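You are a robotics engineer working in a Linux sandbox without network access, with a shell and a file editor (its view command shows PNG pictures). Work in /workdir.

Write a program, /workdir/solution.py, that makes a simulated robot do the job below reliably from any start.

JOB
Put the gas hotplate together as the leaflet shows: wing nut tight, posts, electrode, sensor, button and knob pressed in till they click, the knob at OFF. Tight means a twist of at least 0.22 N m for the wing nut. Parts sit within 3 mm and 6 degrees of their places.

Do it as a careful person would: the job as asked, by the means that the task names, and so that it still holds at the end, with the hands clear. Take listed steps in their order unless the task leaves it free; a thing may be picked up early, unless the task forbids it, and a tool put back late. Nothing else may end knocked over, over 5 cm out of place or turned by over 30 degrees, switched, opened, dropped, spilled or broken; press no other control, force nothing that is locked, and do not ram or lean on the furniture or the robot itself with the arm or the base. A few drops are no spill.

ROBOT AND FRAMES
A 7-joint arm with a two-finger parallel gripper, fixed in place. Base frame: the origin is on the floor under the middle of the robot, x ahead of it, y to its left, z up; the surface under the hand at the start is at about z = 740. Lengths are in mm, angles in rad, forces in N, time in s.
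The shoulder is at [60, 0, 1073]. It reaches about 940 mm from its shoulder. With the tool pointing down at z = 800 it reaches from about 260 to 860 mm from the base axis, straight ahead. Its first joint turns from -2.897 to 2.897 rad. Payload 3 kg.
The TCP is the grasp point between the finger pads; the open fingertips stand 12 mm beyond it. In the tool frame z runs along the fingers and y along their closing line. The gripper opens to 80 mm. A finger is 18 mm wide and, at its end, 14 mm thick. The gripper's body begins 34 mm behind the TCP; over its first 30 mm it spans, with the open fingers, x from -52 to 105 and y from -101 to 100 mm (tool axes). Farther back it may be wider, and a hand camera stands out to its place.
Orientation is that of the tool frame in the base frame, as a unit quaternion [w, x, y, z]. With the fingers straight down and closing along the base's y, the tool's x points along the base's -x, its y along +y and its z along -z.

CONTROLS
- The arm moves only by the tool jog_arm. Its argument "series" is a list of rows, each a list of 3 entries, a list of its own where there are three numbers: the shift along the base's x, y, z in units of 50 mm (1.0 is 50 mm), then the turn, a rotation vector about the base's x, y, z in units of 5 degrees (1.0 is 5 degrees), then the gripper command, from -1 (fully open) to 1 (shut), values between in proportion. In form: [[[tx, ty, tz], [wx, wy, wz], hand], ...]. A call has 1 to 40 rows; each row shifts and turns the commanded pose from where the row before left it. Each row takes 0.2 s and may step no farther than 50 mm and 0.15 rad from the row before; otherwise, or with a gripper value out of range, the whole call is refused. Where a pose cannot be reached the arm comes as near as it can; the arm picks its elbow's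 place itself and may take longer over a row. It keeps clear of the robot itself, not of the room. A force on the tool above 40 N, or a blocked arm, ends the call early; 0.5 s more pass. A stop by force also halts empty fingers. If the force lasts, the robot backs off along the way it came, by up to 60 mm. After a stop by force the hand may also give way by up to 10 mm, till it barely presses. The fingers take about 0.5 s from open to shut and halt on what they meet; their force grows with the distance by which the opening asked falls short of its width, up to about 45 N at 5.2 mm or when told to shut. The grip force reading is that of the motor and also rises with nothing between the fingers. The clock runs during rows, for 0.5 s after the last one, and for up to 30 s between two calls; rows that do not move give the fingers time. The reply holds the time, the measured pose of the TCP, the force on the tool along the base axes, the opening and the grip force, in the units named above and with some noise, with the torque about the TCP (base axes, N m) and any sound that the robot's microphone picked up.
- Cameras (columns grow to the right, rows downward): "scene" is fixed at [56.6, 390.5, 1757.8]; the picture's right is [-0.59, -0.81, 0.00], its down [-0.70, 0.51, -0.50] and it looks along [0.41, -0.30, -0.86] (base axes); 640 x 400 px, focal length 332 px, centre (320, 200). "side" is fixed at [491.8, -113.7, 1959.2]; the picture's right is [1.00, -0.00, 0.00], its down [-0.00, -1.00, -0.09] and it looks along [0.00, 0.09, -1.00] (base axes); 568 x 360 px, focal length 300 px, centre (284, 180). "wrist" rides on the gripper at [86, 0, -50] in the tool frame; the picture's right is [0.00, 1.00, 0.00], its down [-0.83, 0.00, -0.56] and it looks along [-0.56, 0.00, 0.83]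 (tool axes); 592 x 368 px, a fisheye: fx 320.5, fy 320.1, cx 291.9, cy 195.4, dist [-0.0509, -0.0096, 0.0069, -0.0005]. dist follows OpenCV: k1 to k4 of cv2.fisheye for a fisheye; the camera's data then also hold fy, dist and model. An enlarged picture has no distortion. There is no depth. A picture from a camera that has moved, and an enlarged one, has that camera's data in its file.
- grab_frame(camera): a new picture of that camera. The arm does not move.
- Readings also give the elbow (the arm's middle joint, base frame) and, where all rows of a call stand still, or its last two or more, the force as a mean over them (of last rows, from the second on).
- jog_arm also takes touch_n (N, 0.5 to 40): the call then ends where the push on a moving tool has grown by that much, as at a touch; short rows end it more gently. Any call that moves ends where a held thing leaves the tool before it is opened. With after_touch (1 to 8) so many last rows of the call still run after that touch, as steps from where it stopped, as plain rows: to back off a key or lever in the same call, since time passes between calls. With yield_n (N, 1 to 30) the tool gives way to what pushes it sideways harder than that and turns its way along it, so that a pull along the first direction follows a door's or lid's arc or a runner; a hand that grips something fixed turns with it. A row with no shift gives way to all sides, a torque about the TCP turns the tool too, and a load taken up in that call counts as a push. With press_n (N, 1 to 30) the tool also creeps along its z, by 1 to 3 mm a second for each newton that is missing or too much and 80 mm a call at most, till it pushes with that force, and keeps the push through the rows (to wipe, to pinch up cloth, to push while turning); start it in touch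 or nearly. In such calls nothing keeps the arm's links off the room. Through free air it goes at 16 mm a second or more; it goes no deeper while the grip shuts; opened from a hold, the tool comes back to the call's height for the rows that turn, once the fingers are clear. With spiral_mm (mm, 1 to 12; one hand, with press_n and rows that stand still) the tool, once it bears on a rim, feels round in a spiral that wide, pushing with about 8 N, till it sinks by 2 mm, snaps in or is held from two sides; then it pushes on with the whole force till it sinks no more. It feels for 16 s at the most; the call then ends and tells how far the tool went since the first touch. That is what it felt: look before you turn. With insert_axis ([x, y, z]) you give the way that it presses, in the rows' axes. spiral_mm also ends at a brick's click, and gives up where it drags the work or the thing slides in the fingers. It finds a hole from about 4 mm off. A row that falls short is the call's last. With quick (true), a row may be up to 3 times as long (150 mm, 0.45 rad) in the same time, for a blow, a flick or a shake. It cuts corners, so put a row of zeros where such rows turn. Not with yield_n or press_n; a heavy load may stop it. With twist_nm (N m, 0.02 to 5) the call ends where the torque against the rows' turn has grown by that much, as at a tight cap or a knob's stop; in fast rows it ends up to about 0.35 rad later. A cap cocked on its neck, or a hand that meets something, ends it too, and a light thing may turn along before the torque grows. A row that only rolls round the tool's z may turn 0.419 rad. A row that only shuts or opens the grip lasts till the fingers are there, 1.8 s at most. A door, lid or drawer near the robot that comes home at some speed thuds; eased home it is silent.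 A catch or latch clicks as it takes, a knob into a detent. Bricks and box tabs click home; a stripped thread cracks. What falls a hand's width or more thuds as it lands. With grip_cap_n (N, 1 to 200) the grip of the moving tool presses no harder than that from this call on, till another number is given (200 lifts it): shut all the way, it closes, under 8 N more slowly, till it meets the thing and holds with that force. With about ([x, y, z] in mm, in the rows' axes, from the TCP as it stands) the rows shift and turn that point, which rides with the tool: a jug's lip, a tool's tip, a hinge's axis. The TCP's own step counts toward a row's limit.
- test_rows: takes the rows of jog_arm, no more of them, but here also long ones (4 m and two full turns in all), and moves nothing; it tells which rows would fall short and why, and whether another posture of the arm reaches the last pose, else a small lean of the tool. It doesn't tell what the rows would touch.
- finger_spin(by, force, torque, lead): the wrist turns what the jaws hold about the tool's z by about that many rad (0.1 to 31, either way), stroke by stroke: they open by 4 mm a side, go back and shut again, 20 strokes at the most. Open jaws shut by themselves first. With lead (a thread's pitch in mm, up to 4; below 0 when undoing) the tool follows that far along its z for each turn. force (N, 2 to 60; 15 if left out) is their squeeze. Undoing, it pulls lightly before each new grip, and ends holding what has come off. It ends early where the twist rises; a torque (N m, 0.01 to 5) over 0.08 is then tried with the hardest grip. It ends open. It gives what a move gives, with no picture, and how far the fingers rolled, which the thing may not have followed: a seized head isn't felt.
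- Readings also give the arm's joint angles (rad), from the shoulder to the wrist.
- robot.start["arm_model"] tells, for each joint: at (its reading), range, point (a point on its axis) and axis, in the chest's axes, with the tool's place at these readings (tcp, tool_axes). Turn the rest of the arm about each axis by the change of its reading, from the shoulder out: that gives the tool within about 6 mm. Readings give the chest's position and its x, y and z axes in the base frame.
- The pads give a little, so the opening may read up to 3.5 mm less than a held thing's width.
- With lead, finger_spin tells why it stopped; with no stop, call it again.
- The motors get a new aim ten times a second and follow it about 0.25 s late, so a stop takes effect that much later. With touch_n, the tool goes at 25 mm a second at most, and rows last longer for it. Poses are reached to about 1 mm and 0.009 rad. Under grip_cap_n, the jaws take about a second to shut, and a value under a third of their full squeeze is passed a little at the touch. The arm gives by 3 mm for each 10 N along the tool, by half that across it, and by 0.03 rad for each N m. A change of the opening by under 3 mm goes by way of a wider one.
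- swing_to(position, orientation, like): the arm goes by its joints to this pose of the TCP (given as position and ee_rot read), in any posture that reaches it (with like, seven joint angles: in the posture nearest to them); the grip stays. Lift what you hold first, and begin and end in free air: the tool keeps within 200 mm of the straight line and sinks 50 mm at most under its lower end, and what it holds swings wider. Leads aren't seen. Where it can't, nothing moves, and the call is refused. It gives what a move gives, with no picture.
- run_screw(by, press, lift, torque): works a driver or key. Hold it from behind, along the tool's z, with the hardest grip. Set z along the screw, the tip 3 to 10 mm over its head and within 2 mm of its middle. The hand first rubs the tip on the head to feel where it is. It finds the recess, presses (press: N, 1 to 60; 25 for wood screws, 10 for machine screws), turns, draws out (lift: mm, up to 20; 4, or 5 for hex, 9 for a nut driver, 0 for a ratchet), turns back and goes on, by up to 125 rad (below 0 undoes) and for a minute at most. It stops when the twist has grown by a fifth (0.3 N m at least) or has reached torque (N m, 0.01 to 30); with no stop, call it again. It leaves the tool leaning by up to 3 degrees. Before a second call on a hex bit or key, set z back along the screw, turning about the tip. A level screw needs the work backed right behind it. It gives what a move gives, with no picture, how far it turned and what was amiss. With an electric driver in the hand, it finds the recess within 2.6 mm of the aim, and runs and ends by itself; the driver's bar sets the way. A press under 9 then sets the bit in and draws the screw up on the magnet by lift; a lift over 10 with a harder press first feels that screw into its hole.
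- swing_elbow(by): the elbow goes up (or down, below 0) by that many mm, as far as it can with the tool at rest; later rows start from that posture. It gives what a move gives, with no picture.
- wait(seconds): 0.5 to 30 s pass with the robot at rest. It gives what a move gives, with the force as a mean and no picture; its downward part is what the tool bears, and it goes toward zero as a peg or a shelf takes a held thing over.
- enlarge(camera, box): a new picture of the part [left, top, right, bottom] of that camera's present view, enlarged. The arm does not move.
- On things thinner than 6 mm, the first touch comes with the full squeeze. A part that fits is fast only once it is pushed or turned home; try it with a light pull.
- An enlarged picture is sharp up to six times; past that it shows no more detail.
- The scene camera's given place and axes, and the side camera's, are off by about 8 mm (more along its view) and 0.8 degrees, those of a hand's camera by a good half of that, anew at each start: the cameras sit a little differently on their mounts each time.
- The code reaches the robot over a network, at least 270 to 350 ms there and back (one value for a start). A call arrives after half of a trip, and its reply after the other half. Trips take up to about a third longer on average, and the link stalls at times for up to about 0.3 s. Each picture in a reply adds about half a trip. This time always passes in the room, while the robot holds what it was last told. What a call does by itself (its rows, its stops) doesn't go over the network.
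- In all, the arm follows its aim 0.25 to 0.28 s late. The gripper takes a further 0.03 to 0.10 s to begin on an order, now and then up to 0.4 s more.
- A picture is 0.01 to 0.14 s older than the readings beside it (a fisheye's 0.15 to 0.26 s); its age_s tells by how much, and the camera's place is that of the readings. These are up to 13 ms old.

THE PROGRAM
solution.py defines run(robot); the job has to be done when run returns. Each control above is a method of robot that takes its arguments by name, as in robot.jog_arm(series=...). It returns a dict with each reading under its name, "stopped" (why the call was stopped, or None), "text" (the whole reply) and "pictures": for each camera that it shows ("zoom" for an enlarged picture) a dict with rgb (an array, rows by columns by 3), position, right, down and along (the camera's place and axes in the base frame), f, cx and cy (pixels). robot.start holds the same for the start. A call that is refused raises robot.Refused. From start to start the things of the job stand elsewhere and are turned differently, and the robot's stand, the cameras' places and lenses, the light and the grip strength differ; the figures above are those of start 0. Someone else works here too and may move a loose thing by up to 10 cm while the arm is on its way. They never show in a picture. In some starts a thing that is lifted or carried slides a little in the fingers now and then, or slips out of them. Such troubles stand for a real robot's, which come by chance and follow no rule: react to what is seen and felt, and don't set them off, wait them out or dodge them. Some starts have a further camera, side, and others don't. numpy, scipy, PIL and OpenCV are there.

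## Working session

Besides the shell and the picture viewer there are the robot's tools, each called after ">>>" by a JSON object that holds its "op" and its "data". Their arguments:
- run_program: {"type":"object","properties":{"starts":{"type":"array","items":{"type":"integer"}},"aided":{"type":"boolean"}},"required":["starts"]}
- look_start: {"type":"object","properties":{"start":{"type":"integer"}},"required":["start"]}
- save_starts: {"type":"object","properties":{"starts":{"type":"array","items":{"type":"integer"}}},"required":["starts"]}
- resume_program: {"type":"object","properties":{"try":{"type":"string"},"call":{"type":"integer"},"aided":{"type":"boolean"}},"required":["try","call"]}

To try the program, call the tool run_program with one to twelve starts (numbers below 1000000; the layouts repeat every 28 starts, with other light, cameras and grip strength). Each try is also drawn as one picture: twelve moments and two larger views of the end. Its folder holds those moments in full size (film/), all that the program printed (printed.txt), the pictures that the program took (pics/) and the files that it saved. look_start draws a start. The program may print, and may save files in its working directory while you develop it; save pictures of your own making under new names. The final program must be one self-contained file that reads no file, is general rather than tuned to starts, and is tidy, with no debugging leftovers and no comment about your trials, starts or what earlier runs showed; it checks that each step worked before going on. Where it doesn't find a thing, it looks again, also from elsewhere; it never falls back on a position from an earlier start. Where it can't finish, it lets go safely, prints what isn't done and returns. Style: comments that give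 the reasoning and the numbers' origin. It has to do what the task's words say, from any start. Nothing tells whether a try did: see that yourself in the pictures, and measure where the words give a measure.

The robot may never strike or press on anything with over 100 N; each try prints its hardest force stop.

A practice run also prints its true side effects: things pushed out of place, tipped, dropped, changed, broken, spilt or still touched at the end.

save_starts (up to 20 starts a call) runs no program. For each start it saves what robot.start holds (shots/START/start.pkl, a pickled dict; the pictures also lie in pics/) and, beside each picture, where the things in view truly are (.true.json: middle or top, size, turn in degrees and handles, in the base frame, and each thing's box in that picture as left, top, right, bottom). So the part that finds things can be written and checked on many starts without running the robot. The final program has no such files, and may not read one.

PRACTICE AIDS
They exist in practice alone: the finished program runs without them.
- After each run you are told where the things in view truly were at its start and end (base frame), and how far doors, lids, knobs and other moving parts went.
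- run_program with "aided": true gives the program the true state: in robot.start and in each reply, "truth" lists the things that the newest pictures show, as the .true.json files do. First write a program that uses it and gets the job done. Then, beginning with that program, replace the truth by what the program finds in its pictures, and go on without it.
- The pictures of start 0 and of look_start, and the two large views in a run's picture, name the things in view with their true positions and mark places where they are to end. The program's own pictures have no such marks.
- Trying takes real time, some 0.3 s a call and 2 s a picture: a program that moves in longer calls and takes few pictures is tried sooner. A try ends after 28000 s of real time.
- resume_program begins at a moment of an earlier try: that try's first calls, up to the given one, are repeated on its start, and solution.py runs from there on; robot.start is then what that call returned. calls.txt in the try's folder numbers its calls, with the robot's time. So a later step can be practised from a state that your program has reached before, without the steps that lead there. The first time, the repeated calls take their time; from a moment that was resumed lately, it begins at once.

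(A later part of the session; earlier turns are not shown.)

```bash
cd /workdir; ls runs | tail -8; ls dev dev/src; wc -l dev/src/*; cat dev/build.sh
```

```text
043_start20
043_start21
044_start15
044_start19
044_start22
044_start23
046_start22
046_start23
dev:
base0.py
base1.py
build.sh
d1.py
dbg.py
drops.py
dropx.py
e1.py
e2.py
e3.py
e4.py
e5.py
e6.py
e7.py
e8.py
ehead.py
f.sh
fault.py
g.sh
h2.py
head.py
hunt.py
hunts.py
inhand.py
knob.py
last.sh
late.py
mont.py
off.py
offscene.py
only.py
pics.sh
replay.py
sc2.pkl
src
src_033
src_042
sub.py
surv.py
v0.py
x1.py
xhead.py

dev/src:
10_geometry.py
20_planner.py
30_hand.py
40_vision.py
50_drum.py
60_parts.py
65_fallen.py
70_scene.py
80_moves.py
85_steps.py
90_run.py
   109 dev/src/10_geometry.py
   163 dev/src/20_planner.py
   164 dev/src/30_hand.py
   251 dev/src/40_vision.py
    59 dev/src/50_drum.py
   236 dev/src/60_parts.py
   181 dev/src/65_fallen.py
   435 dev/src/70_scene.py
   318 dev/src/80_moves.py
   436 dev/src/85_steps.py
    35 dev/src/90_run.py
  2387 total
#!/bin/bash
cd /workdir; cat dev/src/*.py $@ > solution.py; python3 -m pyflakes solution.py 2>/dev/null; python3 -c "import ast;ast.parse(open('solution.py').read())"
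```

```bash
cd /workdir; cat dev/src/10_geometry.py dev/src/20_planner.py dev/src/30_hand.py
```

```text
import re
from collections import namedtuple
from contextlib import suppress
from copy import copy
from functools import partial
from itertools import product

import cv2
import numpy as np
from scipy import ndimage
from scipy.spatial.transform import Rotation

X, Y, Z = np.eye(3)
TABLE = 740.0  # height of the work surface, as the task gives it


class Trouble(Exception):
    """A step did not work; its caller looks again and retries, or gives up."""


class Stuck(Trouble):
    """Trying again would not help."""


# ---------------------------------------------------------------- geometry
# Poses are 4 x 4 matrices in mm; angles are in degrees unless said otherwise.

def move(x=0.0, y=0.0, z=0.0):
    pose = np.eye(4)
    pose[:3, 3] = x, y, z
    return pose


def turn(axis, degrees):
    pose = np.eye(4)
    pose[:3, :3] = cv2.Rodrigues(np.radians(degrees) * np.asarray(axis, float))[0]
    return pose


def twist(six):
    """The pose of a shift (mm) and a rotation vector (degrees)."""
    return move(*six[:3]) @ turn(six[3:6], 1.0)


def upright(x, y, z, yaw=0.0):
    return move(x, y, z) @ turn(Z, yaw)


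def any_way_round(pose, step=15):
    return np.array([pose @ turn(Z, yaw) for yaw in range(0, 360, step)])


def pointing_down(yaw=0.0, pitch=0.0, roll=0.0):
    """Tool orientation; at yaw 0 the camera is on the -x side, and pitch raises it."""
    return turn(Z, yaw) @ turn(Y, pitch) @ turn(X, roll) @ np.diag([-1.0, 1.0, -1.0, 1.0])


def carry(pose, points):
    """Points through one pose, or through each of a stack of poses."""
    points = np.asarray(points, float)
    if pose.ndim == 2:
        return points @ pose[:3, :3].T + pose[:3, 3]
    return points @ pose[:, :3, :3].transpose(0, 2, 1) + pose[:, None, :3, 3]


def inverse(pose):
    return np.linalg.inv(pose)


def length(vectors):
    return np.linalg.norm(vectors, axis=-1)


def unit(vectors):
    return vectors / (length(vectors)[..., None] + 1e-9)


def polar(radius, bearing):
    return radius * np.cos(np.radians(bearing)), radius * np.sin(np.radians(bearing))


def yaw_of(pose):
    return np.degrees(np.arctan2(pose[1, 0], pose[0, 0]))


def tilt_of(pose):
    return np.degrees(np.arccos(np.clip(pose[2, 2], -1, 1)))


def wrapped(degrees, period=360):
    return (degrees + period / 2) % period - period / 2


def difference(goal, pose):
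    """Shift (mm) and rotation vector (degrees), in base axes, from pose to goal."""
    spin = Rotation.from_matrix(goal[:3, :3] @ pose[:3, :3].T).as_rotvec()
    return goal[:3, 3] - pose[:3, 3], np.degrees(spin)


def shell(low, high, spacing):
    """Points on the faces of a box."""
    axes = [np.linspace(a, b, int(np.ceil((b - a) / spacing)) + 1) for a, b in zip(low, high)]
    faces = []
    for k in range(3):
        ends = [axis[[0, -1]] if j == k else axis for j, axis in enumerate(axes)]
        faces.append(np.stack(np.meshgrid(*ends), -1).reshape(-1, 3))
    return np.unique(np.concatenate(faces), axis=0)


# ---------------------------------------------------------------- kinematics and clearance

class Kinematics:
    """Forward and inverse kinematics of the arm model, for many postures at once."""

    def __init__(self, start):
        model = start["arm_model"]
        chest = move(*start["chest position"])
        chest[:3, :3] = np.array(start["chest axes"]).T
        self.zero = np.array(model["at"])
        self.low, self.high = np.array(model["range"]).T
        self.points = carry(chest, model["point"])
        self.axes = unit(np.array(model["axis"]) @ chest[:3, :3].T)
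        tool = move(*model["tcp"])
        tool[:3, :3] = Rotation.from_matrix(np.array(model["tool_axes"]).T).as_matrix()
        self.tool = chest @ tool

    def forward(self, q):
        """Tool poses, and the point and the axis of each joint."""
        pose = np.tile(np.eye(4), (len(q), 1, 1))
        points, axes = [], []
        for point, axis, angle in zip(self.points, self.axes, (q - self.zero).T):
            points.append(pose[:, :3, :3] @ point + pose[:, :3, 3])
            axes.append(pose[:, :3, :3] @ axis)
            cross = np.cross(np.eye(3), axis)
            joint = np.tile(np.eye(4), (len(q), 1, 1))
            joint[:, :3, :3] += (np.sin(angle)[:, None, None] * cross
                                 + (1 - np.cos(angle))[:, None, None] * (cross @ cross))
            joint[:, :3, 3] = point - joint[:, :3, :3] @ point
            pose = pose @ joint
        return pose @ self.tool, np.stack(points, 1), np.stack(axes, 1)

    def jacobian(self, q):
        """Tool poses and Jacobians, with 300 mm weighed like one radian."""
        pose, points, axes = self.forward(q)
        linear = np.cross(axes, pose[:, None, :3, 3] - points) / 300
        return pose, np.concatenate([linear, axes], 2).transpose(0, 2, 1)

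    def solve(self, goals, q, rounds=40, relax=0.25):
        """Damped least squares from q; the spare freedom backs away from the joints' ends."""
        q = np.array(q, float)
        for k in range(rounds + 1):
            pose, jac = self.jacobian(q)
            spin = Rotation.from_matrix(goals[:, :3, :3] @ pose[:, :3, :3].transpose(0, 2, 1))
            error = np.hstack([(goals[:, :3, 3] - pose[:, :3, 3]) / 300, spin.as_rotvec()])
            if k == rounds:
                return q, length(error) < 0.004
            wish = 2 * (np.maximum(self.low + 0.6 - q, 0) - np.maximum(q - self.high + 0.6, 0))
            wish[:, 2] -= 0.4 * q[:, 2]  # keeps the elbow up
            wish *= relax if k < rounds - 6 else 0
            rest = error[..., None] - jac @ wish[..., None]
            square = jac @ jac.transpose(0, 2, 1) + 2e-3 * np.eye(6)
            step = wish + (jac.transpose(0, 2, 1) @ np.linalg.solve(square, rest))[..., 0]
            step *= np.minimum(1, 0.5 / (np.abs(step).max(1, keepdims=True) + 1e-9))
            q = np.clip(q + step, self.low, self.high)

    def strain(self, q):
        """Cost of a posture: near a joint's end, near a singular one, or with the elbow low."""
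        room = np.minimum(q - self.low, self.high - q).min(1)
        agility = np.linalg.svd(self.jacobian(q)[1], compute_uv=False)[:, -1]
        cost = 12 * np.maximum(0.45 - room, 0) + 20 * np.maximum(0.25 - agility, 0) + 0.5 * q[:, 2] ** 2
        return np.where((room > 0.08) & (agility > 0.07), cost, np.inf)

    def postures(self, goals):
        """The best of a few elbow-up postures for each pose, and its cost (inf: out of reach)."""
        offset = goals[:, :3, 3] - 200 * goals[:, :3, 2] - self.points[0]
        bearing = np.arctan2(offset[:, 1], offset[:, 0])
        yaw = np.arctan2(goals[:, 1, 0] * -1 - goals[:, 0, 1], goals[:, 1, 1] - goals[:, 0, 0])
        middle = (self.low[6] + self.high[6]) / 2
        best, least = np.zeros((len(goals), 7)), np.full(len(goals), np.inf)
        # Close to the base the elbow would fold too far, unless the wrist is rolled round to face inward.
        for swivel, roll in ((0, 0), (0.7, 0), (-0.7, 0), (0, 2.4), (0, -2.4)):
            wanted = (least > 4.5) & (length(offset[:, :2]) < 350) if roll else np.full(len(goals), True)
            if wanted.any():
                q = np.tile([0, 0.4, 0, 2.6, roll, -0.1, 0] if roll else [0, 0.2, swivel, 1.9, 0, 1, 0], (len(goals), 1))
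                q[:, 0] = bearing - 0.8 * swivel
                q[:, 6] = middle + wrapped(bearing - yaw + swivel - roll - middle, 2 * np.pi)
                q, solved = self.solve(goals[wanted], np.clip(q[wanted], self.low, self.high))
                cost = np.where(solved, self.strain(q) + bool(roll), np.inf)
                best[wanted] = np.where((cost < least[wanted])[:, None], q, best[wanted])
                least[wanted] = np.minimum(cost, least[wanted])
        return best, least

    def spare_reach(self, goals):
        """How much farther the arm could stretch at each pose, whatever the joints' ends."""
        shoulder, elbow, wrist = self.points[[1, 3, 5]]
        offset, seen = carry(inverse(self.tool), wrist), carry(inverse(goals), shoulder[None])[:, 0]
        needed = np.hypot(length(seen[:, :2]) - length(offset[:2]), seen[:, 2] - offset[2])
        return length(elbow - shoulder) + length(wrist - elbow) - needed

    def links(self, q):
        """Tool poses, and points on the undersides of balls that cover the forearm and the wrist."""
        pose, points, axes = self.forward(q)
        elbow, wrist = points[:, 3], points[:, 5]
        balls = [elbow + t * (wrist - elbow) for t in (0, 0.35, 0.7, 1)]
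        balls += [wrist + side * axes[:, 5] for side in (-70, 70)]
        balls += [pose[:, :3, 3] - back * pose[:, :3, 2] for back in (130, 200, 250)]
        bowl = [(*polar(55 * np.cos(dip), bearing), -55 * np.sin(dip))
                for dip, step in ((0, 30), (0.55, 36), (1.1, 72), (1.57, 360)) for bearing in range(0, 360, step)]
        return pose, (np.stack(balls, 1)[:, :, None] + bowl).reshape(len(q), -1, 3)


# The gripper's body, its flange, the bracket behind and the camera in the tool frame: the task's
# figures, refined by touching the table's edge with each side.
PALM = np.concatenate([shell((-17, -96, -42), (17, 96, -34), 8), shell((-21, -101, -70), (21, 101, -42), 10),
                       shell((-24, -101, -100), (24, 101, -70), 15), shell((-30, -50, -110), (30, 50, -70), 15),
                       shell((-52, -16, -105), (-21, 16, -43), 10),
                       shell((21, -16, -60), (100, 16, -47), 8), shell((30, -14, -100), (109, 14, -62), 12)])
# A finger is 18 x 14 mm at the tip and 21 x 26 mm at the root.
FINGER = shell((-9, 0, -34), (9, 14, 12), 4.7)
FINGER[:, :2] *= 1 + (12 - FINGER[:, 2:]) / (320, 54)
TIP = FINGER[FINGER[:, 2] == 12]


def finger_points(opening, finger=FINGER):
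    """Both fingers at this opening, or at each of several."""
    points = finger + np.multiply.outer(opening, Y)[..., None, :] / 2
    return np.concatenate([points, points * [1, -1, 1]], -2)


class HeightMap:
    """The highest thing over each 2 mm cell; hands come and go vertically, so that suffices."""
    CELL, CORNER, SIZE = 2.0, np.array([-300.0, -1200.0]), (800, 1200)

    def __init__(self):
        self.heights = np.full(self.SIZE, TABLE, np.float32)
        self.grown = {}

    def cells(self, points):
        index = np.rint((points[..., :2] - self.CORNER) / self.CELL).astype(np.int32)
        return np.clip(index[..., 0], 0, self.SIZE[0] - 1), np.clip(index[..., 1], 0, self.SIZE[1] - 1)

    def add(self, points):
        np.maximum.at(self.heights, self.cells(points), points[:, 2])

    def places(self):
        return np.dstack([np.indices(self.SIZE).transpose(1, 2, 0) * self.CELL + self.CORNER, self.heights])

    def under(self, points):
        return self.heights[self.cells(points)]

    def headroom(self, points, aside):
        """For each set of points: its least height above all that is within that distance to the side."""
        if aside not in self.grown:
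            size = 2 * int(round(aside / self.CELL)) + 1
            self.grown[aside] = cv2.dilate(self.heights, cv2.getStructuringElement(cv2.MORPH_ELLIPSE, (size, size)))
        return (points[..., 2] - self.grown[aside][self.cells(points)]).min(-1)

    def clears(self, points, aside, above):
        return self.headroom(points, aside) >= above

    def crowding(self, poses, opening):
        """Cost of the hand's nearness to things at each pose (inf: too near)."""
        fingers = carry(poses, finger_points(opening))
        cost = np.where(self.clears(fingers, 2, 0.8), 2.0 * ~self.clears(fingers, 4, 0.8), np.inf)
        free = np.isfinite(cost)
        if free.any():
            palm = carry(poses[free], PALM)
            extra = 3.0 * ~self.clears(palm, 10, 7) + 1.0 * ~self.clears(palm, 20, 7)
            cost[free] += np.where(self.clears(palm, 6, 3), extra, np.inf)
        return cost


# ---------------------------------------------------------------- motion

HANDY = 550.0  # the distance from the base's axis at which the arm moves most freely


class Hand:
    """The robot's controls, with the pose that it was last told to take."""

    def __init__(self, robot):
        self.robot = robot
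        self.kin = Kinematics(robot.start)
        self.opening = 80.0  # as commanded
        self.load = None  # points of the held thing in the tool frame
        self.held_width = 0.0
        self.last_held = None  # where it was last felt between the pads
        self.clicks = 0  # parts heard snapping in, less those heard popping out
        self.note(robot.start)
        self.aim = self.pose

    def note(self, reply):
        w, x, y, z = reply["ee_rot"]
        self.pose = move(*reply["position"])
        self.pose[:3, :3] = Rotation.from_quat([x, y, z, w]).as_matrix()
        self.q = np.array(reply["joint angles"])
        self.width = reply["width"]
        self.force = np.array(reply.get("mean force", reply["wrist_force"]))
        heard = " ".join(line for line in reply["text"].split("\n") if line.startswith("heard"))
        self.clicks += heard.count("snap") - heard.count("pop")
        if self.load is not None and self.width < self.held_width - 4:
            self.load = None
            self.aim = self.pose
            raise Trouble("the part slipped out of the fingers")
        self.last_held = self.pose[:3, 3]
        return reply

    def rows(self, goals, step, settle):
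        """Rows along straight lines through the goals: step mm and step / 6 degrees each at most."""
        rows, start, grip = [], self.aim, 1 - self.opening / 40
        for goal in goals:
            shift, spin = difference(goal, start)
            count = int(np.ceil(max(length(shift) / step, length(spin) / min(8, max(step / 6, 2)), 1e-6)))
            rows += [[(shift / count / 50).tolist(), (spin / count / 5).tolist(), grip]] * count
            start = goal
        return rows + [[[0, 0, 0], [0, 0, 0], grip]] * settle

    def go(self, *goals, step=40, settle=0, **options):
        """Moves in straight lines; True if it got there without a stop."""
        rows = self.rows(goals, step, settle)
        for first in range(0, len(rows), 40):
            reply = self.note(self.robot.jog_arm(series=rows[first:first + 40], **options))
            short = "out of reach" in reply["text"] and length(difference(goals[-1], self.pose)[0]) > 3
            if reply["stopped"] or (short and first + 40 >= len(rows)):
                self.aim = self.pose
                return False
        self.aim = self.pose if "press_n" in options else goals[-1]
        return True

    def rise(self, height, **options):
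        return self.go(move(z=height) @ self.aim, **options)

    def set_opening(self, opening, **options):
        self.opening = float(np.clip(opening, 0, 80))
        self.go(self.aim, settle=1, **options)

    def release(self, opening):
        self.load = None
        self.set_opening(opening)

    def outline(self):
        """Points on the hand and on its load, in the tool frame."""
        parts = [PALM[::3], finger_points(max(self.width, self.opening))[::5]]
        return np.concatenate(parts + ([] if self.load is None else [self.load]))

    def path_is_free(self, world, start, end):
        """Is the straight line in joint space well clear, for the hand, its load and the arm?"""
        count = int(np.abs(end - start).max() / 0.04) + 3
        poses, balls = self.kin.links(np.linspace(start, end, count))
        return world.clears(carry(poses, self.outline()), 20, 20).all() and world.clears(balls, 20, 20).all()

    def swing(self, goal, q):
        """One joint move; halved where swing_to's bounds (200 mm aside, 50 mm down) might bend it."""
        places = self.kin.forward(np.linspace(self.q, q, 9))[0][:, :3, 3]
        aside = length(places - np.linspace(places[0], places[-1], 9)).max()
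        if aside < 150 and places[:, 2].min() > min(places[0, 2], places[-1, 2]) - 35:
            x, y, z, w = Rotation.from_matrix(goal[:3, :3]).as_quat().tolist()
            try:
                reply = self.note(self.robot.swing_to(position=goal[:3, 3].tolist(),
                                                      orientation=[w, x, y, z], like=q.tolist()))
                self.aim = self.pose if reply["stopped"] else goal
                if reply["stopped"]:
                    raise Trouble("the arm was stopped on its way")
                return
            except self.robot.Refused:
                if np.abs(q - self.q).max() < 0.5:  # so short that a straight move is much the same
                    return self.reach(goal)
        half = (self.q + q) / 2
        self.swing(self.kin.forward(half[None])[0][0], half)
        self.swing(goal, q)

    def reach(self, *goals, **options):
        if not self.go(*goals, **options):
            raise Trouble("the hand did not get there")

    def lifts(self, world, pose, q):
        """Ways up from a pose to where the hand is free to swing: each a list of poses, with its last posture.

        They lead straight up as far as the arm can follow. Then the tool rights itself and makes for a handier reach.
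        """
        found, way = [], []
        for up in (0, 25, 25, 25, 25, 50, 50, 75):
            inward = 30 * np.sign(length(pose[:2, 3]) - HANDY) * unit(pose[:2, 3])
            righting = np.clip(np.degrees(np.cross(Z, -pose[2, :3])), -20, 20)
            options = np.array([move(*-shift * inward) @ pose @ turn(righting, share)
                                for shift, share in ((0, 0), (0, 0.5), (0, 1), (1, 0), (1, 1))])
            postures, solved = self.kin.solve(move(z=up) @ options, [q] * len(options), 10, 0)
            solved[1:] &= world.clears(carry(options[1:], self.outline()), 6, 5) & bool(up)
            if up and not solved.any():
                break
            best = (solved * (1 + np.isfinite(self.kin.strain(postures)))).argmax()
            pose, q = move(z=up) @ options[best], postures[best]
            way = way + [pose]
            found += [(way, q)] * bool(self.path_is_free(world, q, q))
        return found

    def routes(self, world, goal, q):
        """Ways up from here and from the goal, and the postures between: direct ones first, then detours."""
        pairs = sorted(product(self.lifts(world, self.aim, self.q), self.lifts(world, goal, q)),
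                       key=lambda pair: sum(way[-1][2, 3] for way, _ in pair))
        yield from ((up, down, [start, end]) for (up, start), (down, end) in pairs)
        places = np.linspace(self.pose[:2, 3], goal[:2, 3], 3)
        stops, costs = self.kin.postures(np.array([move(*place, TABLE + 300) @ pointing_down(yaw)
                                                   for place in (*places, *HANDY * unit(places))
                                                   for yaw in range(0, 360, 30)]))
        costs += length(stops - self.q) + length(stops - q)
        for k, ((up, start), (down, end)) in product(np.argsort(costs)[:np.isfinite(costs).sum()], pairs[-1:]):
            yield up, down, [start, stops[k], end]

    def travel(self, world, goal, q):
        """Goes up, across by the joints and down to goal, no higher than the things ask for."""
        for up, down, postures in self.routes(world, goal, q):
            if all(self.path_is_free(world, start, end) for start, end in zip(postures, postures[1:])):
                if up[1:]:
                    self.reach(*up[1:], step=26)
                for stop in postures[1:-1]:
                    self.swing(self.kin.forward(stop[None])[0][0], stop)
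                self.swing(down[-1], postures[-1])
                if down[1:]:
                    self.reach(*down[-2::-1], step=26)
                return
        raise Trouble("there is no free way")

    def rate(self, world, poses, opening):
        """Postures and costs for working at these poses and coming down on them from above."""
        cost = world.crowding(poses, np.minimum(opening, 80))
        q = np.zeros((len(poses), 7))
        free = np.isfinite(cost)
        if free.any():
            q[free], strain = self.kin.postures(poses[free])
            above, solved = self.kin.solve(move(z=70) @ poses[free], q[free], 10, 0)
            clear = world.clears(self.kin.links(q[free])[1], 10, 10)
            cost[free] += np.where(solved & clear, np.maximum(strain, self.kin.strain(above)), np.inf)
        return q, cost
```

```bash
cd /workdir; cat dev/src/80_moves.py
```

```text
# ---------------------------------------------------------------- picking up and putting down

# A grip is the tool's pose on the part. It is taken at pose, in the posture start, and brings the part to
# target, in the posture end.
Transfer = namedtuple("Transfer", "cost grip pose start target end opening askew", defaults=(80, False))
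Drag = namedtuple("Drag", "cost pose start shift")

SLIDE = 5.5  # how far a part may slide down between the pads and still be held


def tip_depth(lean):
    """How far the lowest corner of a leaning finger lies below the TCP."""
    return 12 * np.cos(np.radians(lean)) + 9 * abs(np.sin(np.radians(lean)))


def grips_from_above(height, yaws=range(0, 360, 15), leans=(0,)):
    """Tool poses in a part's frame, each with a cost; a lean gains reach but is second best."""
    return [(move(z=height + tip_depth(lean) - 12) @ pointing_down(yaw, lean), abs(lean) / 6)
            for lean in leans for yaw in yaws]


class Mover:
    """Carries parts from where they lie to where they are wanted."""

    def __init__(self, hand, eye, scene):
        self.hand, self.eye, self.scene = hand, eye, scene
        self.held = self.grip = self.origin = None
        self.failures = []  # poses of the tool at which a grip came to nothing

    def obstacles(self, part):
        """The map without the part itself; only an arm's spigot can be in the hand's way."""
        world = self.scene.map(but=part)
        if part.kind is ARM:
            world.add(carry(part.pose, ARM.spigot))
        return world

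    def plan(self, part, grips, width, targets, surcharge=0.0):
        """The easiest pair of a grip and a target, or None if the hand has no room for any."""
        grips, costs = map(np.array, zip(*grips))
        world, poses = self.obstacles(part), part.pose @ grips
        starts, effort = self.hand.rate(world, poses, width + 9)
        best = self.pair(part, grips, poses, starts, costs + effort, width, targets, surcharge)[0]
        return best and best._replace(opening=self.room_to_open(world, best.pose, width))

    def pair(self, part, grips, poses, starts, costs, width, targets, surcharge):
        """Adds to each grip's cost that of its easiest target; returns the best transfer and its grip's index."""
        world, best, index = self.scene.map(but=part), None, None
        costs = costs + 0.2 * length(starts - self.hand.q)
        for failure in self.failures:  # the same grip would most likely fail in the same way
            costs += 4 * ((length(poses[:, :3, 3] - failure[:3, 3]) < 8) & (abs(poses[:, :3, 1] @ failure[:3, 1]) > 0.93))
        for k in np.argsort(costs)[:60]:
            if not costs[k] + np.min(surcharge) + 0.7 < (best.cost if best else np.inf):
                break
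            ends, total = self.hand.rate(world, targets @ grips[k], width + 9)
            total += costs[k] + surcharge + 0.15 * length(ends - starts[k])
            j = total.argmin()
            if total[j] < (best.cost if best else np.inf):
                best, index = Transfer(total[j], grips[k], poses[k], starts[k], targets[j], ends[j]), k
        return best, index

    def arrange(self, part, grips, width, targets, surcharge=0.0):
        """The plan for a part; one that is hemmed in is drawn clear instead, and has to be measured again."""
        transfer = self.plan(part, grips, width, targets, surcharge)
        if transfer is None and not (part.kind in PEGS and tilt_of(part.pose) < 45):
            self.drag(part, self.plan_drag(part, grips, width, targets, surcharge))
            raise Trouble(f"the {part.kind.name} was hemmed in, and has been drawn clear")
        return transfer

    def free_shifts(self, part, world):
        """Straight ways along which a part can slide without climbing anything or falling far."""
        shifts = np.array([(*polar(distance, bearing), 0) for distance in (12, 24, 38, 54, 72, 92, 120, 160, 220)
                           for bearing in range(0, 360, 8)])
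        solid = carry(part.pose, part.kind.solid[::len(part.kind.solid) // 200])
        ways = solid + np.linspace(0, 1, 24)[:, None, None, None] * shifts[:, None]
        buried = (ways[..., 2] < world.under(ways) - 3).mean(-1)
        middles = ways.mean(2)
        fall = world.under(middles[0]) - world.under(middles).min(0)
        return shifts[(buried.max(0) < buried[0] + 0.006) & (fall < 10) & self.scene.on_table(middles[-1], 20)]

    def fingertip_poses(self, part):
        """Poses of the shut fingertips on top of a part, each with a cost: flat on it, or with one edge."""
        body, alone = BODIES[part.kind], HeightMap()
        alone.add(carry(part.pose, part.kind.solid))
        spots = [body.middle] + [spot for spot in body.core[::2] if 8 < length(spot - body.middle) < 25]
        touches = [(0, x, y) for x, y in ((0, 0), (7, 0), (-7, 0), (0, 10), (0, -10))]
        touches += [(lean, -9 * np.sign(lean), 0) for lean in (20, -20, 35, -35, 48)]
        poses, costs = map(np.array, zip(*(
            (move(*carry(part.pose, spot)) @ pointing_down(yaw, lean) @ move(-x, -y, -12),
             abs(lean) / 20 + 0.5 * bool(x or y) + length(spot - body.middle) / 15)
            for spot in spots for lean, x, y in touches for yaw in range(0, 360, 15))))
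        poses[:, 2, 3] -= alone.headroom(carry(poses, finger_points(0)), 2)
        return poses, costs

    def plan_drag(self, part, grips, width, targets, surcharge=0.0):
        """The best way to draw a part to where one of the grips has room, or None."""
        hand, world, pose = self.hand, self.scene.map(but=part), part.pose
        holds, tolls = map(np.array, zip(*grips))

        def promise(shift):
            poses = move(*shift) @ pose @ holds
            stretch = np.maximum(40 - hand.kin.spare_reach(poses), 0) ** 2 / 100
            return (tolls + stretch + world.crowding(poses, width + 9)).min() + length(shift) / 40

        tips, costs = self.fingertip_poses(part)
        starts, effort = hand.rate(world, tips, 0)
        order = np.argsort(costs + effort)[:min(150, np.isfinite(effort).sum())]
        tips, starts, costs = tips[order], starts[order], (costs + effort)[order]
        shifts, drags = self.free_shifts(part, world) if len(order) else [], []
        for hope, shift in sorted(((promise(shift), shift) for shift in shifts), key=lambda s: s[0])[:40]:
            if len(drags) == 4 or np.isinf(hope):
                break
            ends, solved = hand.kin.solve(move(*shift) @ tips, starts, 15, 0)
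            shares = np.linspace(1, 0, int(length(shift) / 15) + 2, endpoint=False)
            total = costs + np.max([world.crowding(move(*share * shift) @ tips, 0) for share in shares], 0)
            total[~solved | np.isinf(hand.kin.strain(ends))] = np.inf
            if np.isfinite(total.min()):
                part.pose, k = move(*shift) @ pose, total.argmin()
                transfer, part.pose = self.plan(part, grips, width, targets, surcharge), pose
                if transfer:
                    drags.append(Drag(transfer.cost + total[k] / 2 + length(shift) / 40, tips[k], starts[k], shift))
        return min(drags, key=lambda drag: drag.cost, default=None)

    def drag(self, part, drag):
        """The pads grip far better than the table does, so a light press on a part's top takes it along."""
        if drag is None:
            raise Trouble(f"the hand has no room to take the {part.kind.name}")
        hand = self.hand
        hand.set_opening(0)
        self.hover(self.scene.map(), drag.pose, drag.start, 20)
        if abs(self.lower(drag.pose, 2, beyond=7, step=1.5)) < 6:
            hand.rise(-1.8, step=1, settle=1)  # the arm gives 3 mm for each 10 N
            hand.go(move(*drag.shift) @ hand.aim, step=4, touch_n=10)
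            part.pose = move(*drag.shift) @ part.pose
        hand.rise(50, step=8)

    def plan_askew(self, part, width, targets, surcharge):
        """For an arm or a fallen peg that cannot be drawn clear either: the fingers come down askew and off centre.

        Shutting then sweeps the bar to the middle and into line, from up to about 60 degrees off.
        Few such poses are free, so the best of many random ones are improved step by step.
        """
        if part.kind is ARM:
            roll = ARM.uppermost(part.pose)
            to_bar, half, half_length = turn(X, roll), ARM.half_height(roll), 49
        else:
            body = BODIES[part.kind]
            to_bar, half, half_length = move(*body.middle) @ turn(Y, -90), body.thickness, np.ptp(body.core) / 2 + 4
        bar, kin = part.pose @ to_bar, self.hand.kin
        world, others = self.scene.map(), self.scene.map(but=part)
        outline = carry(inverse(to_bar), part.kind.solid[::40])

        def build(choices):
            place, skew, pitch, tip, offset, lift, opening, side = choices.T
            poses, grips = np.tile(np.eye(4), (2, len(choices), 1, 1))
            for stack, angles in ((poses, (skew + 180 * (side > 0), pitch, tip)),
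                                  (grips, (180 * (side > 0), pitch, 0 * tip))):
                stack[:, :3, :3] = Rotation.from_euler("ZYX", np.stack(angles, 1), True).as_matrix() * [-1, 1, -1]
            slope = np.abs(poses[:, 2, 1])
            height = tip_depth(pitch) + slope * (opening / 2 + 14) + lift - half
            poses[:, :3, 3] = grips[:, :3, 3] = np.stack([place, 0 * place, height], 1)
            poses[:, :2, 3] += (offset * (opening / 2 - 8))[:, None] * poses[:, :2, 1]
            bite = 2 * half - lift - slope * (opening / 2 + 20)  # how far the higher pad reaches down the bar
            touch = np.abs(place) + 9 / np.cos(np.radians(skew)) + 6 * np.abs(np.tan(np.radians(skew)))
            swept = carry(bar @ poses @ inverse(grips), outline + 3 * Z)
            cost = (np.abs(skew) / 25 + np.abs(offset) * opening / 30 + np.abs(tip) / 8 + np.abs(pitch) / 40
                    + np.maximum(8 - bite, 0) ** 2 / 4 + np.maximum(touch + 7 - half_length, 0) ** 2 / 20
                    + 100 * (swept[..., 2] < others.under(swept)).mean(1))
            shutting = np.concatenate([finger_points(opening * share, TIP) for share in (0, 0.33, 0.66)], 1)
            cost += 20 * ~others.clears(carry(bar @ poses, shutting), 0, 0)
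            return bar @ poses, to_bar @ grips, opening, cost

        def score(choices):
            poses, _, opening, cost = build(choices)
            fingers, palm = carry(poses, finger_points(opening)[:, ::2]), carry(poses, PALM[::2])
            margins = (fingers, 2, 1, 10), (fingers, 4, 1, 2), (palm, 6, 3, 10), (palm, 10, 7, 3)
            for points, aside, above, toll in margins:
                lack = np.maximum(above - world.headroom(points, aside), 0)
                cost += toll * ((lack > 0) + lack / 50)
            spare = kin.spare_reach(poses)
            return cost + np.maximum(30 - spare, 0) ** 2 / 80 + 15 * (spare < 7)

        low = np.array([5 - half_length, -66, -50, -10, -1, 1.5, 20, -1])
        high = np.array([half_length - 5, 66, 50, 10, 1, 7, 80, 1])
        choices = np.random.uniform(low, high, (16, 1000, 8))
        choices = np.concatenate([batch[np.argsort(score(batch))[:8]] for batch in choices])
        for spread in np.geomspace(0.15, 0.02, 20):
            noise = np.random.normal(0, spread, (8, *choices.shape)) * (np.arange(8) > 0)[:, None, None]
            trials = np.clip(choices + noise * (high - low), low, high)
            scores = score(trials.reshape(-1, 8)).reshape(8, -1)
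            choices = trials[scores.argmin(0), np.arange(len(choices))]
        poses, grips, openings, costs = build(choices)
        starts, effort = self.hand.rate(world, poses, openings)
        best, k = self.pair(part, grips, poses, starts, np.where(costs < 20, costs + effort, np.inf),
                            width, targets, surcharge)
        return best and best._replace(opening=openings[k], askew=True)

    @staticmethod
    def room_to_open(world, pose, width):
        """The widest of a few openings that crowds the fingers no more than the narrowest."""
        openings = np.minimum(width + np.array([26, 18, 13, 9]), 80)
        return openings[world.crowding(np.array([pose] * 4), openings).argmin()]

    def hover(self, world, pose, q, height):
        above = move(z=height) @ pose
        self.hand.travel(world, above, self.hand.kin.solve(above[None], q[None], 10, 0)[0][0])

    def grasp(self, part, transfer, width):
        """Comes down on a part and shuts; the width read shows whether it is between the pads."""
        hand, pose = self.hand, transfer.pose
        hand.set_opening(transfer.opening)
        self.hover(self.scene.map(), pose, transfer.start, 55)
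        if not self.scene.still_there(part):
            raise Trouble(f"the {part.kind.name} has been moved")
        if not hand.go(pose, step=6, touch_n=5):
            self.failures.append(pose)
            self.scene.bumps += 1
            raise Trouble(f"the fingers met something at the {part.kind.name}")
        # Shutting centres the part between the pads and squares it to them; the rest of the offset stays.
        shift, spin = difference(inverse(pose) @ hand.pose, np.eye(4))
        self.grip = transfer.grip @ move(shift[0], 0, shift[2]) @ turn(Y, spin[1])
        if transfer.askew:  # a gentle pinch shoves nothing aside; the full squeeze comes above the drum's rim
            hand.set_opening(0, grip_cap_n=6)
            hand.rise(90 if hand.width > width - 2 else 0, step=6)
        hand.set_opening(0, grip_cap_n=200)
        if abs(hand.width - width) > 2:
            self.scene.misses += [part.centre] * part.rough * (2 if hand.width < 4 else 1)
            self.failures.append(pose)
            hand.go(pose, step=6, touch_n=3)
            hand.set_opening(transfer.opening)
            raise Trouble(f"the fingers missed the {part.kind.name}")
        self.held, self.origin = part, (pose, transfer.start)
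        # It may slide down in the fingers, or swing down where it is pinched near one end.
        solid = carry(inverse(self.grip), part.kind.solid[::23])
        hand.load = np.vstack([solid + 10 * Z] + [move(z=length(solid).max())[None, :3, 3]] * transfer.askew)
        hand.held_width = hand.width
        self.scene.parts.remove(part)

    def fetch(self, part, transfer, width, height):
        """Picks a part up and holds it this high over its target; returns the tool's pose at the target."""
        if transfer is None:
            raise Trouble(f"the hand has no room to take the {part.kind.name}")
        self.grasp(part, transfer, width)
        if not transfer.askew:
            self.hand.reach(move(z=25) @ self.hand.aim, step=5)
        goal = transfer.target @ self.grip
        # The part may have slid down in the fingers, so the last 25 mm go by touch.
        self.hover(self.scene.map(), goal, transfer.end, height + 25)
        self.lower(move(z=height) @ goal, 3, beyond=0, step=5)
        return goal

    def lower(self, goal, force, beyond=3, step=2):
        """Goes down till the force has grown by that much; returns how far above goal that was."""
        self.hand.go(move(z=-beyond) @ goal, step=step, touch_n=force)
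        return self.hand.pose[2, 3] - goal[2, 3]

    def feel_for_hole(self, goal, force):
        """Lets the robot search in a spiral with what bears on a rim; returns the height left."""
        self.hand.go(self.hand.aim, settle=6, press_n=force, spiral_mm=5, insert_axis=[0, 0, -1])
        return self.hand.pose[2, 3] - goal[2, 3]

    def insert(self, goal, forces):
        """Lowers a part that may rub in its hole, or miss it by a little; True if it is home.

        A part that has slid down in the fingers is home that much sooner, and firm there.
        """
        before = np.inf
        for force in forces:
            gap = self.lower(goal, force)
            if gap < 1.2 or (gap < SLIDE and before - gap < 0.6):
                return True
            before = gap
        return gap < SLIDE or self.feel_for_hole(goal, forces[-1]) < SLIDE

    def feel_height(self, top, force=2):
        """Touches a level surface with the shut fingertips; returns how far above that pose it lies."""
        hand, world = self.hand, self.scene.map()
        grips, costs = map(np.array, zip(*grips_from_above(12, leans=(0, 20, -20))))
        q, effort = hand.rate(world, move(z=3) @ top @ grips, 0)
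        k = (costs + effort + 0.5 * length(q - hand.q)).argmin()
        hand.set_opening(0)
        self.hover(world, top @ grips[k], q[k], 16)
        gap = self.lower(top @ grips[k], force, beyond=4 + force, step=1.5)
        hand.rise(force + 2, step=1.5)
        hand.rise(25, step=12)
        return gap

    def let_go(self, pose, width, fitted=False, rough=False):
        """Opens, rises clear and notes that the part now lies at this pose."""
        part, hand = self.held, self.hand
        part.pose, part.fitted, part.rough, self.held = pose, fitted, rough, None
        hand.release(self.room_to_open(self.scene.map(), hand.pose, width))
        self.scene.parts.append(part)
        hand.rise(55, step=12)

    def recover(self):
        """After trouble: puts back what is held, or else sets it down; and brings the hand clear."""
        hand = self.hand
        with suppress(Trouble):
            if hand.load is not None:
                pose, q = self.origin
                self.failures.append(pose)
                hand.rise(25, step=8)
                self.hover(self.scene.map(), pose, q, 25)
                self.lower(pose, 3, step=4)
                return self.let_go(pose @ inverse(self.grip), hand.width, rough=self.held.rough)
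        with suppress(Trouble):
            if hand.load is not None:
                hand.rise(TABLE - hand.pose[2, 3], step=4, touch_n=3)
        if self.held is not None:
            part = Part(self.held.kind, hand.pose @ inverse(self.grip), fallen=True)
            stops = int(length((hand.last_held - part.centre)[:2]) / 150 + 1.5)
            part.trail = list(np.linspace(part.centre, hand.last_held, stops)[1:])
            self.scene.parts.append(part)
        self.held = None
        hand.release(max(hand.opening, min(hand.width + 10, 80)))
        hand.rise(70, step=12)
```

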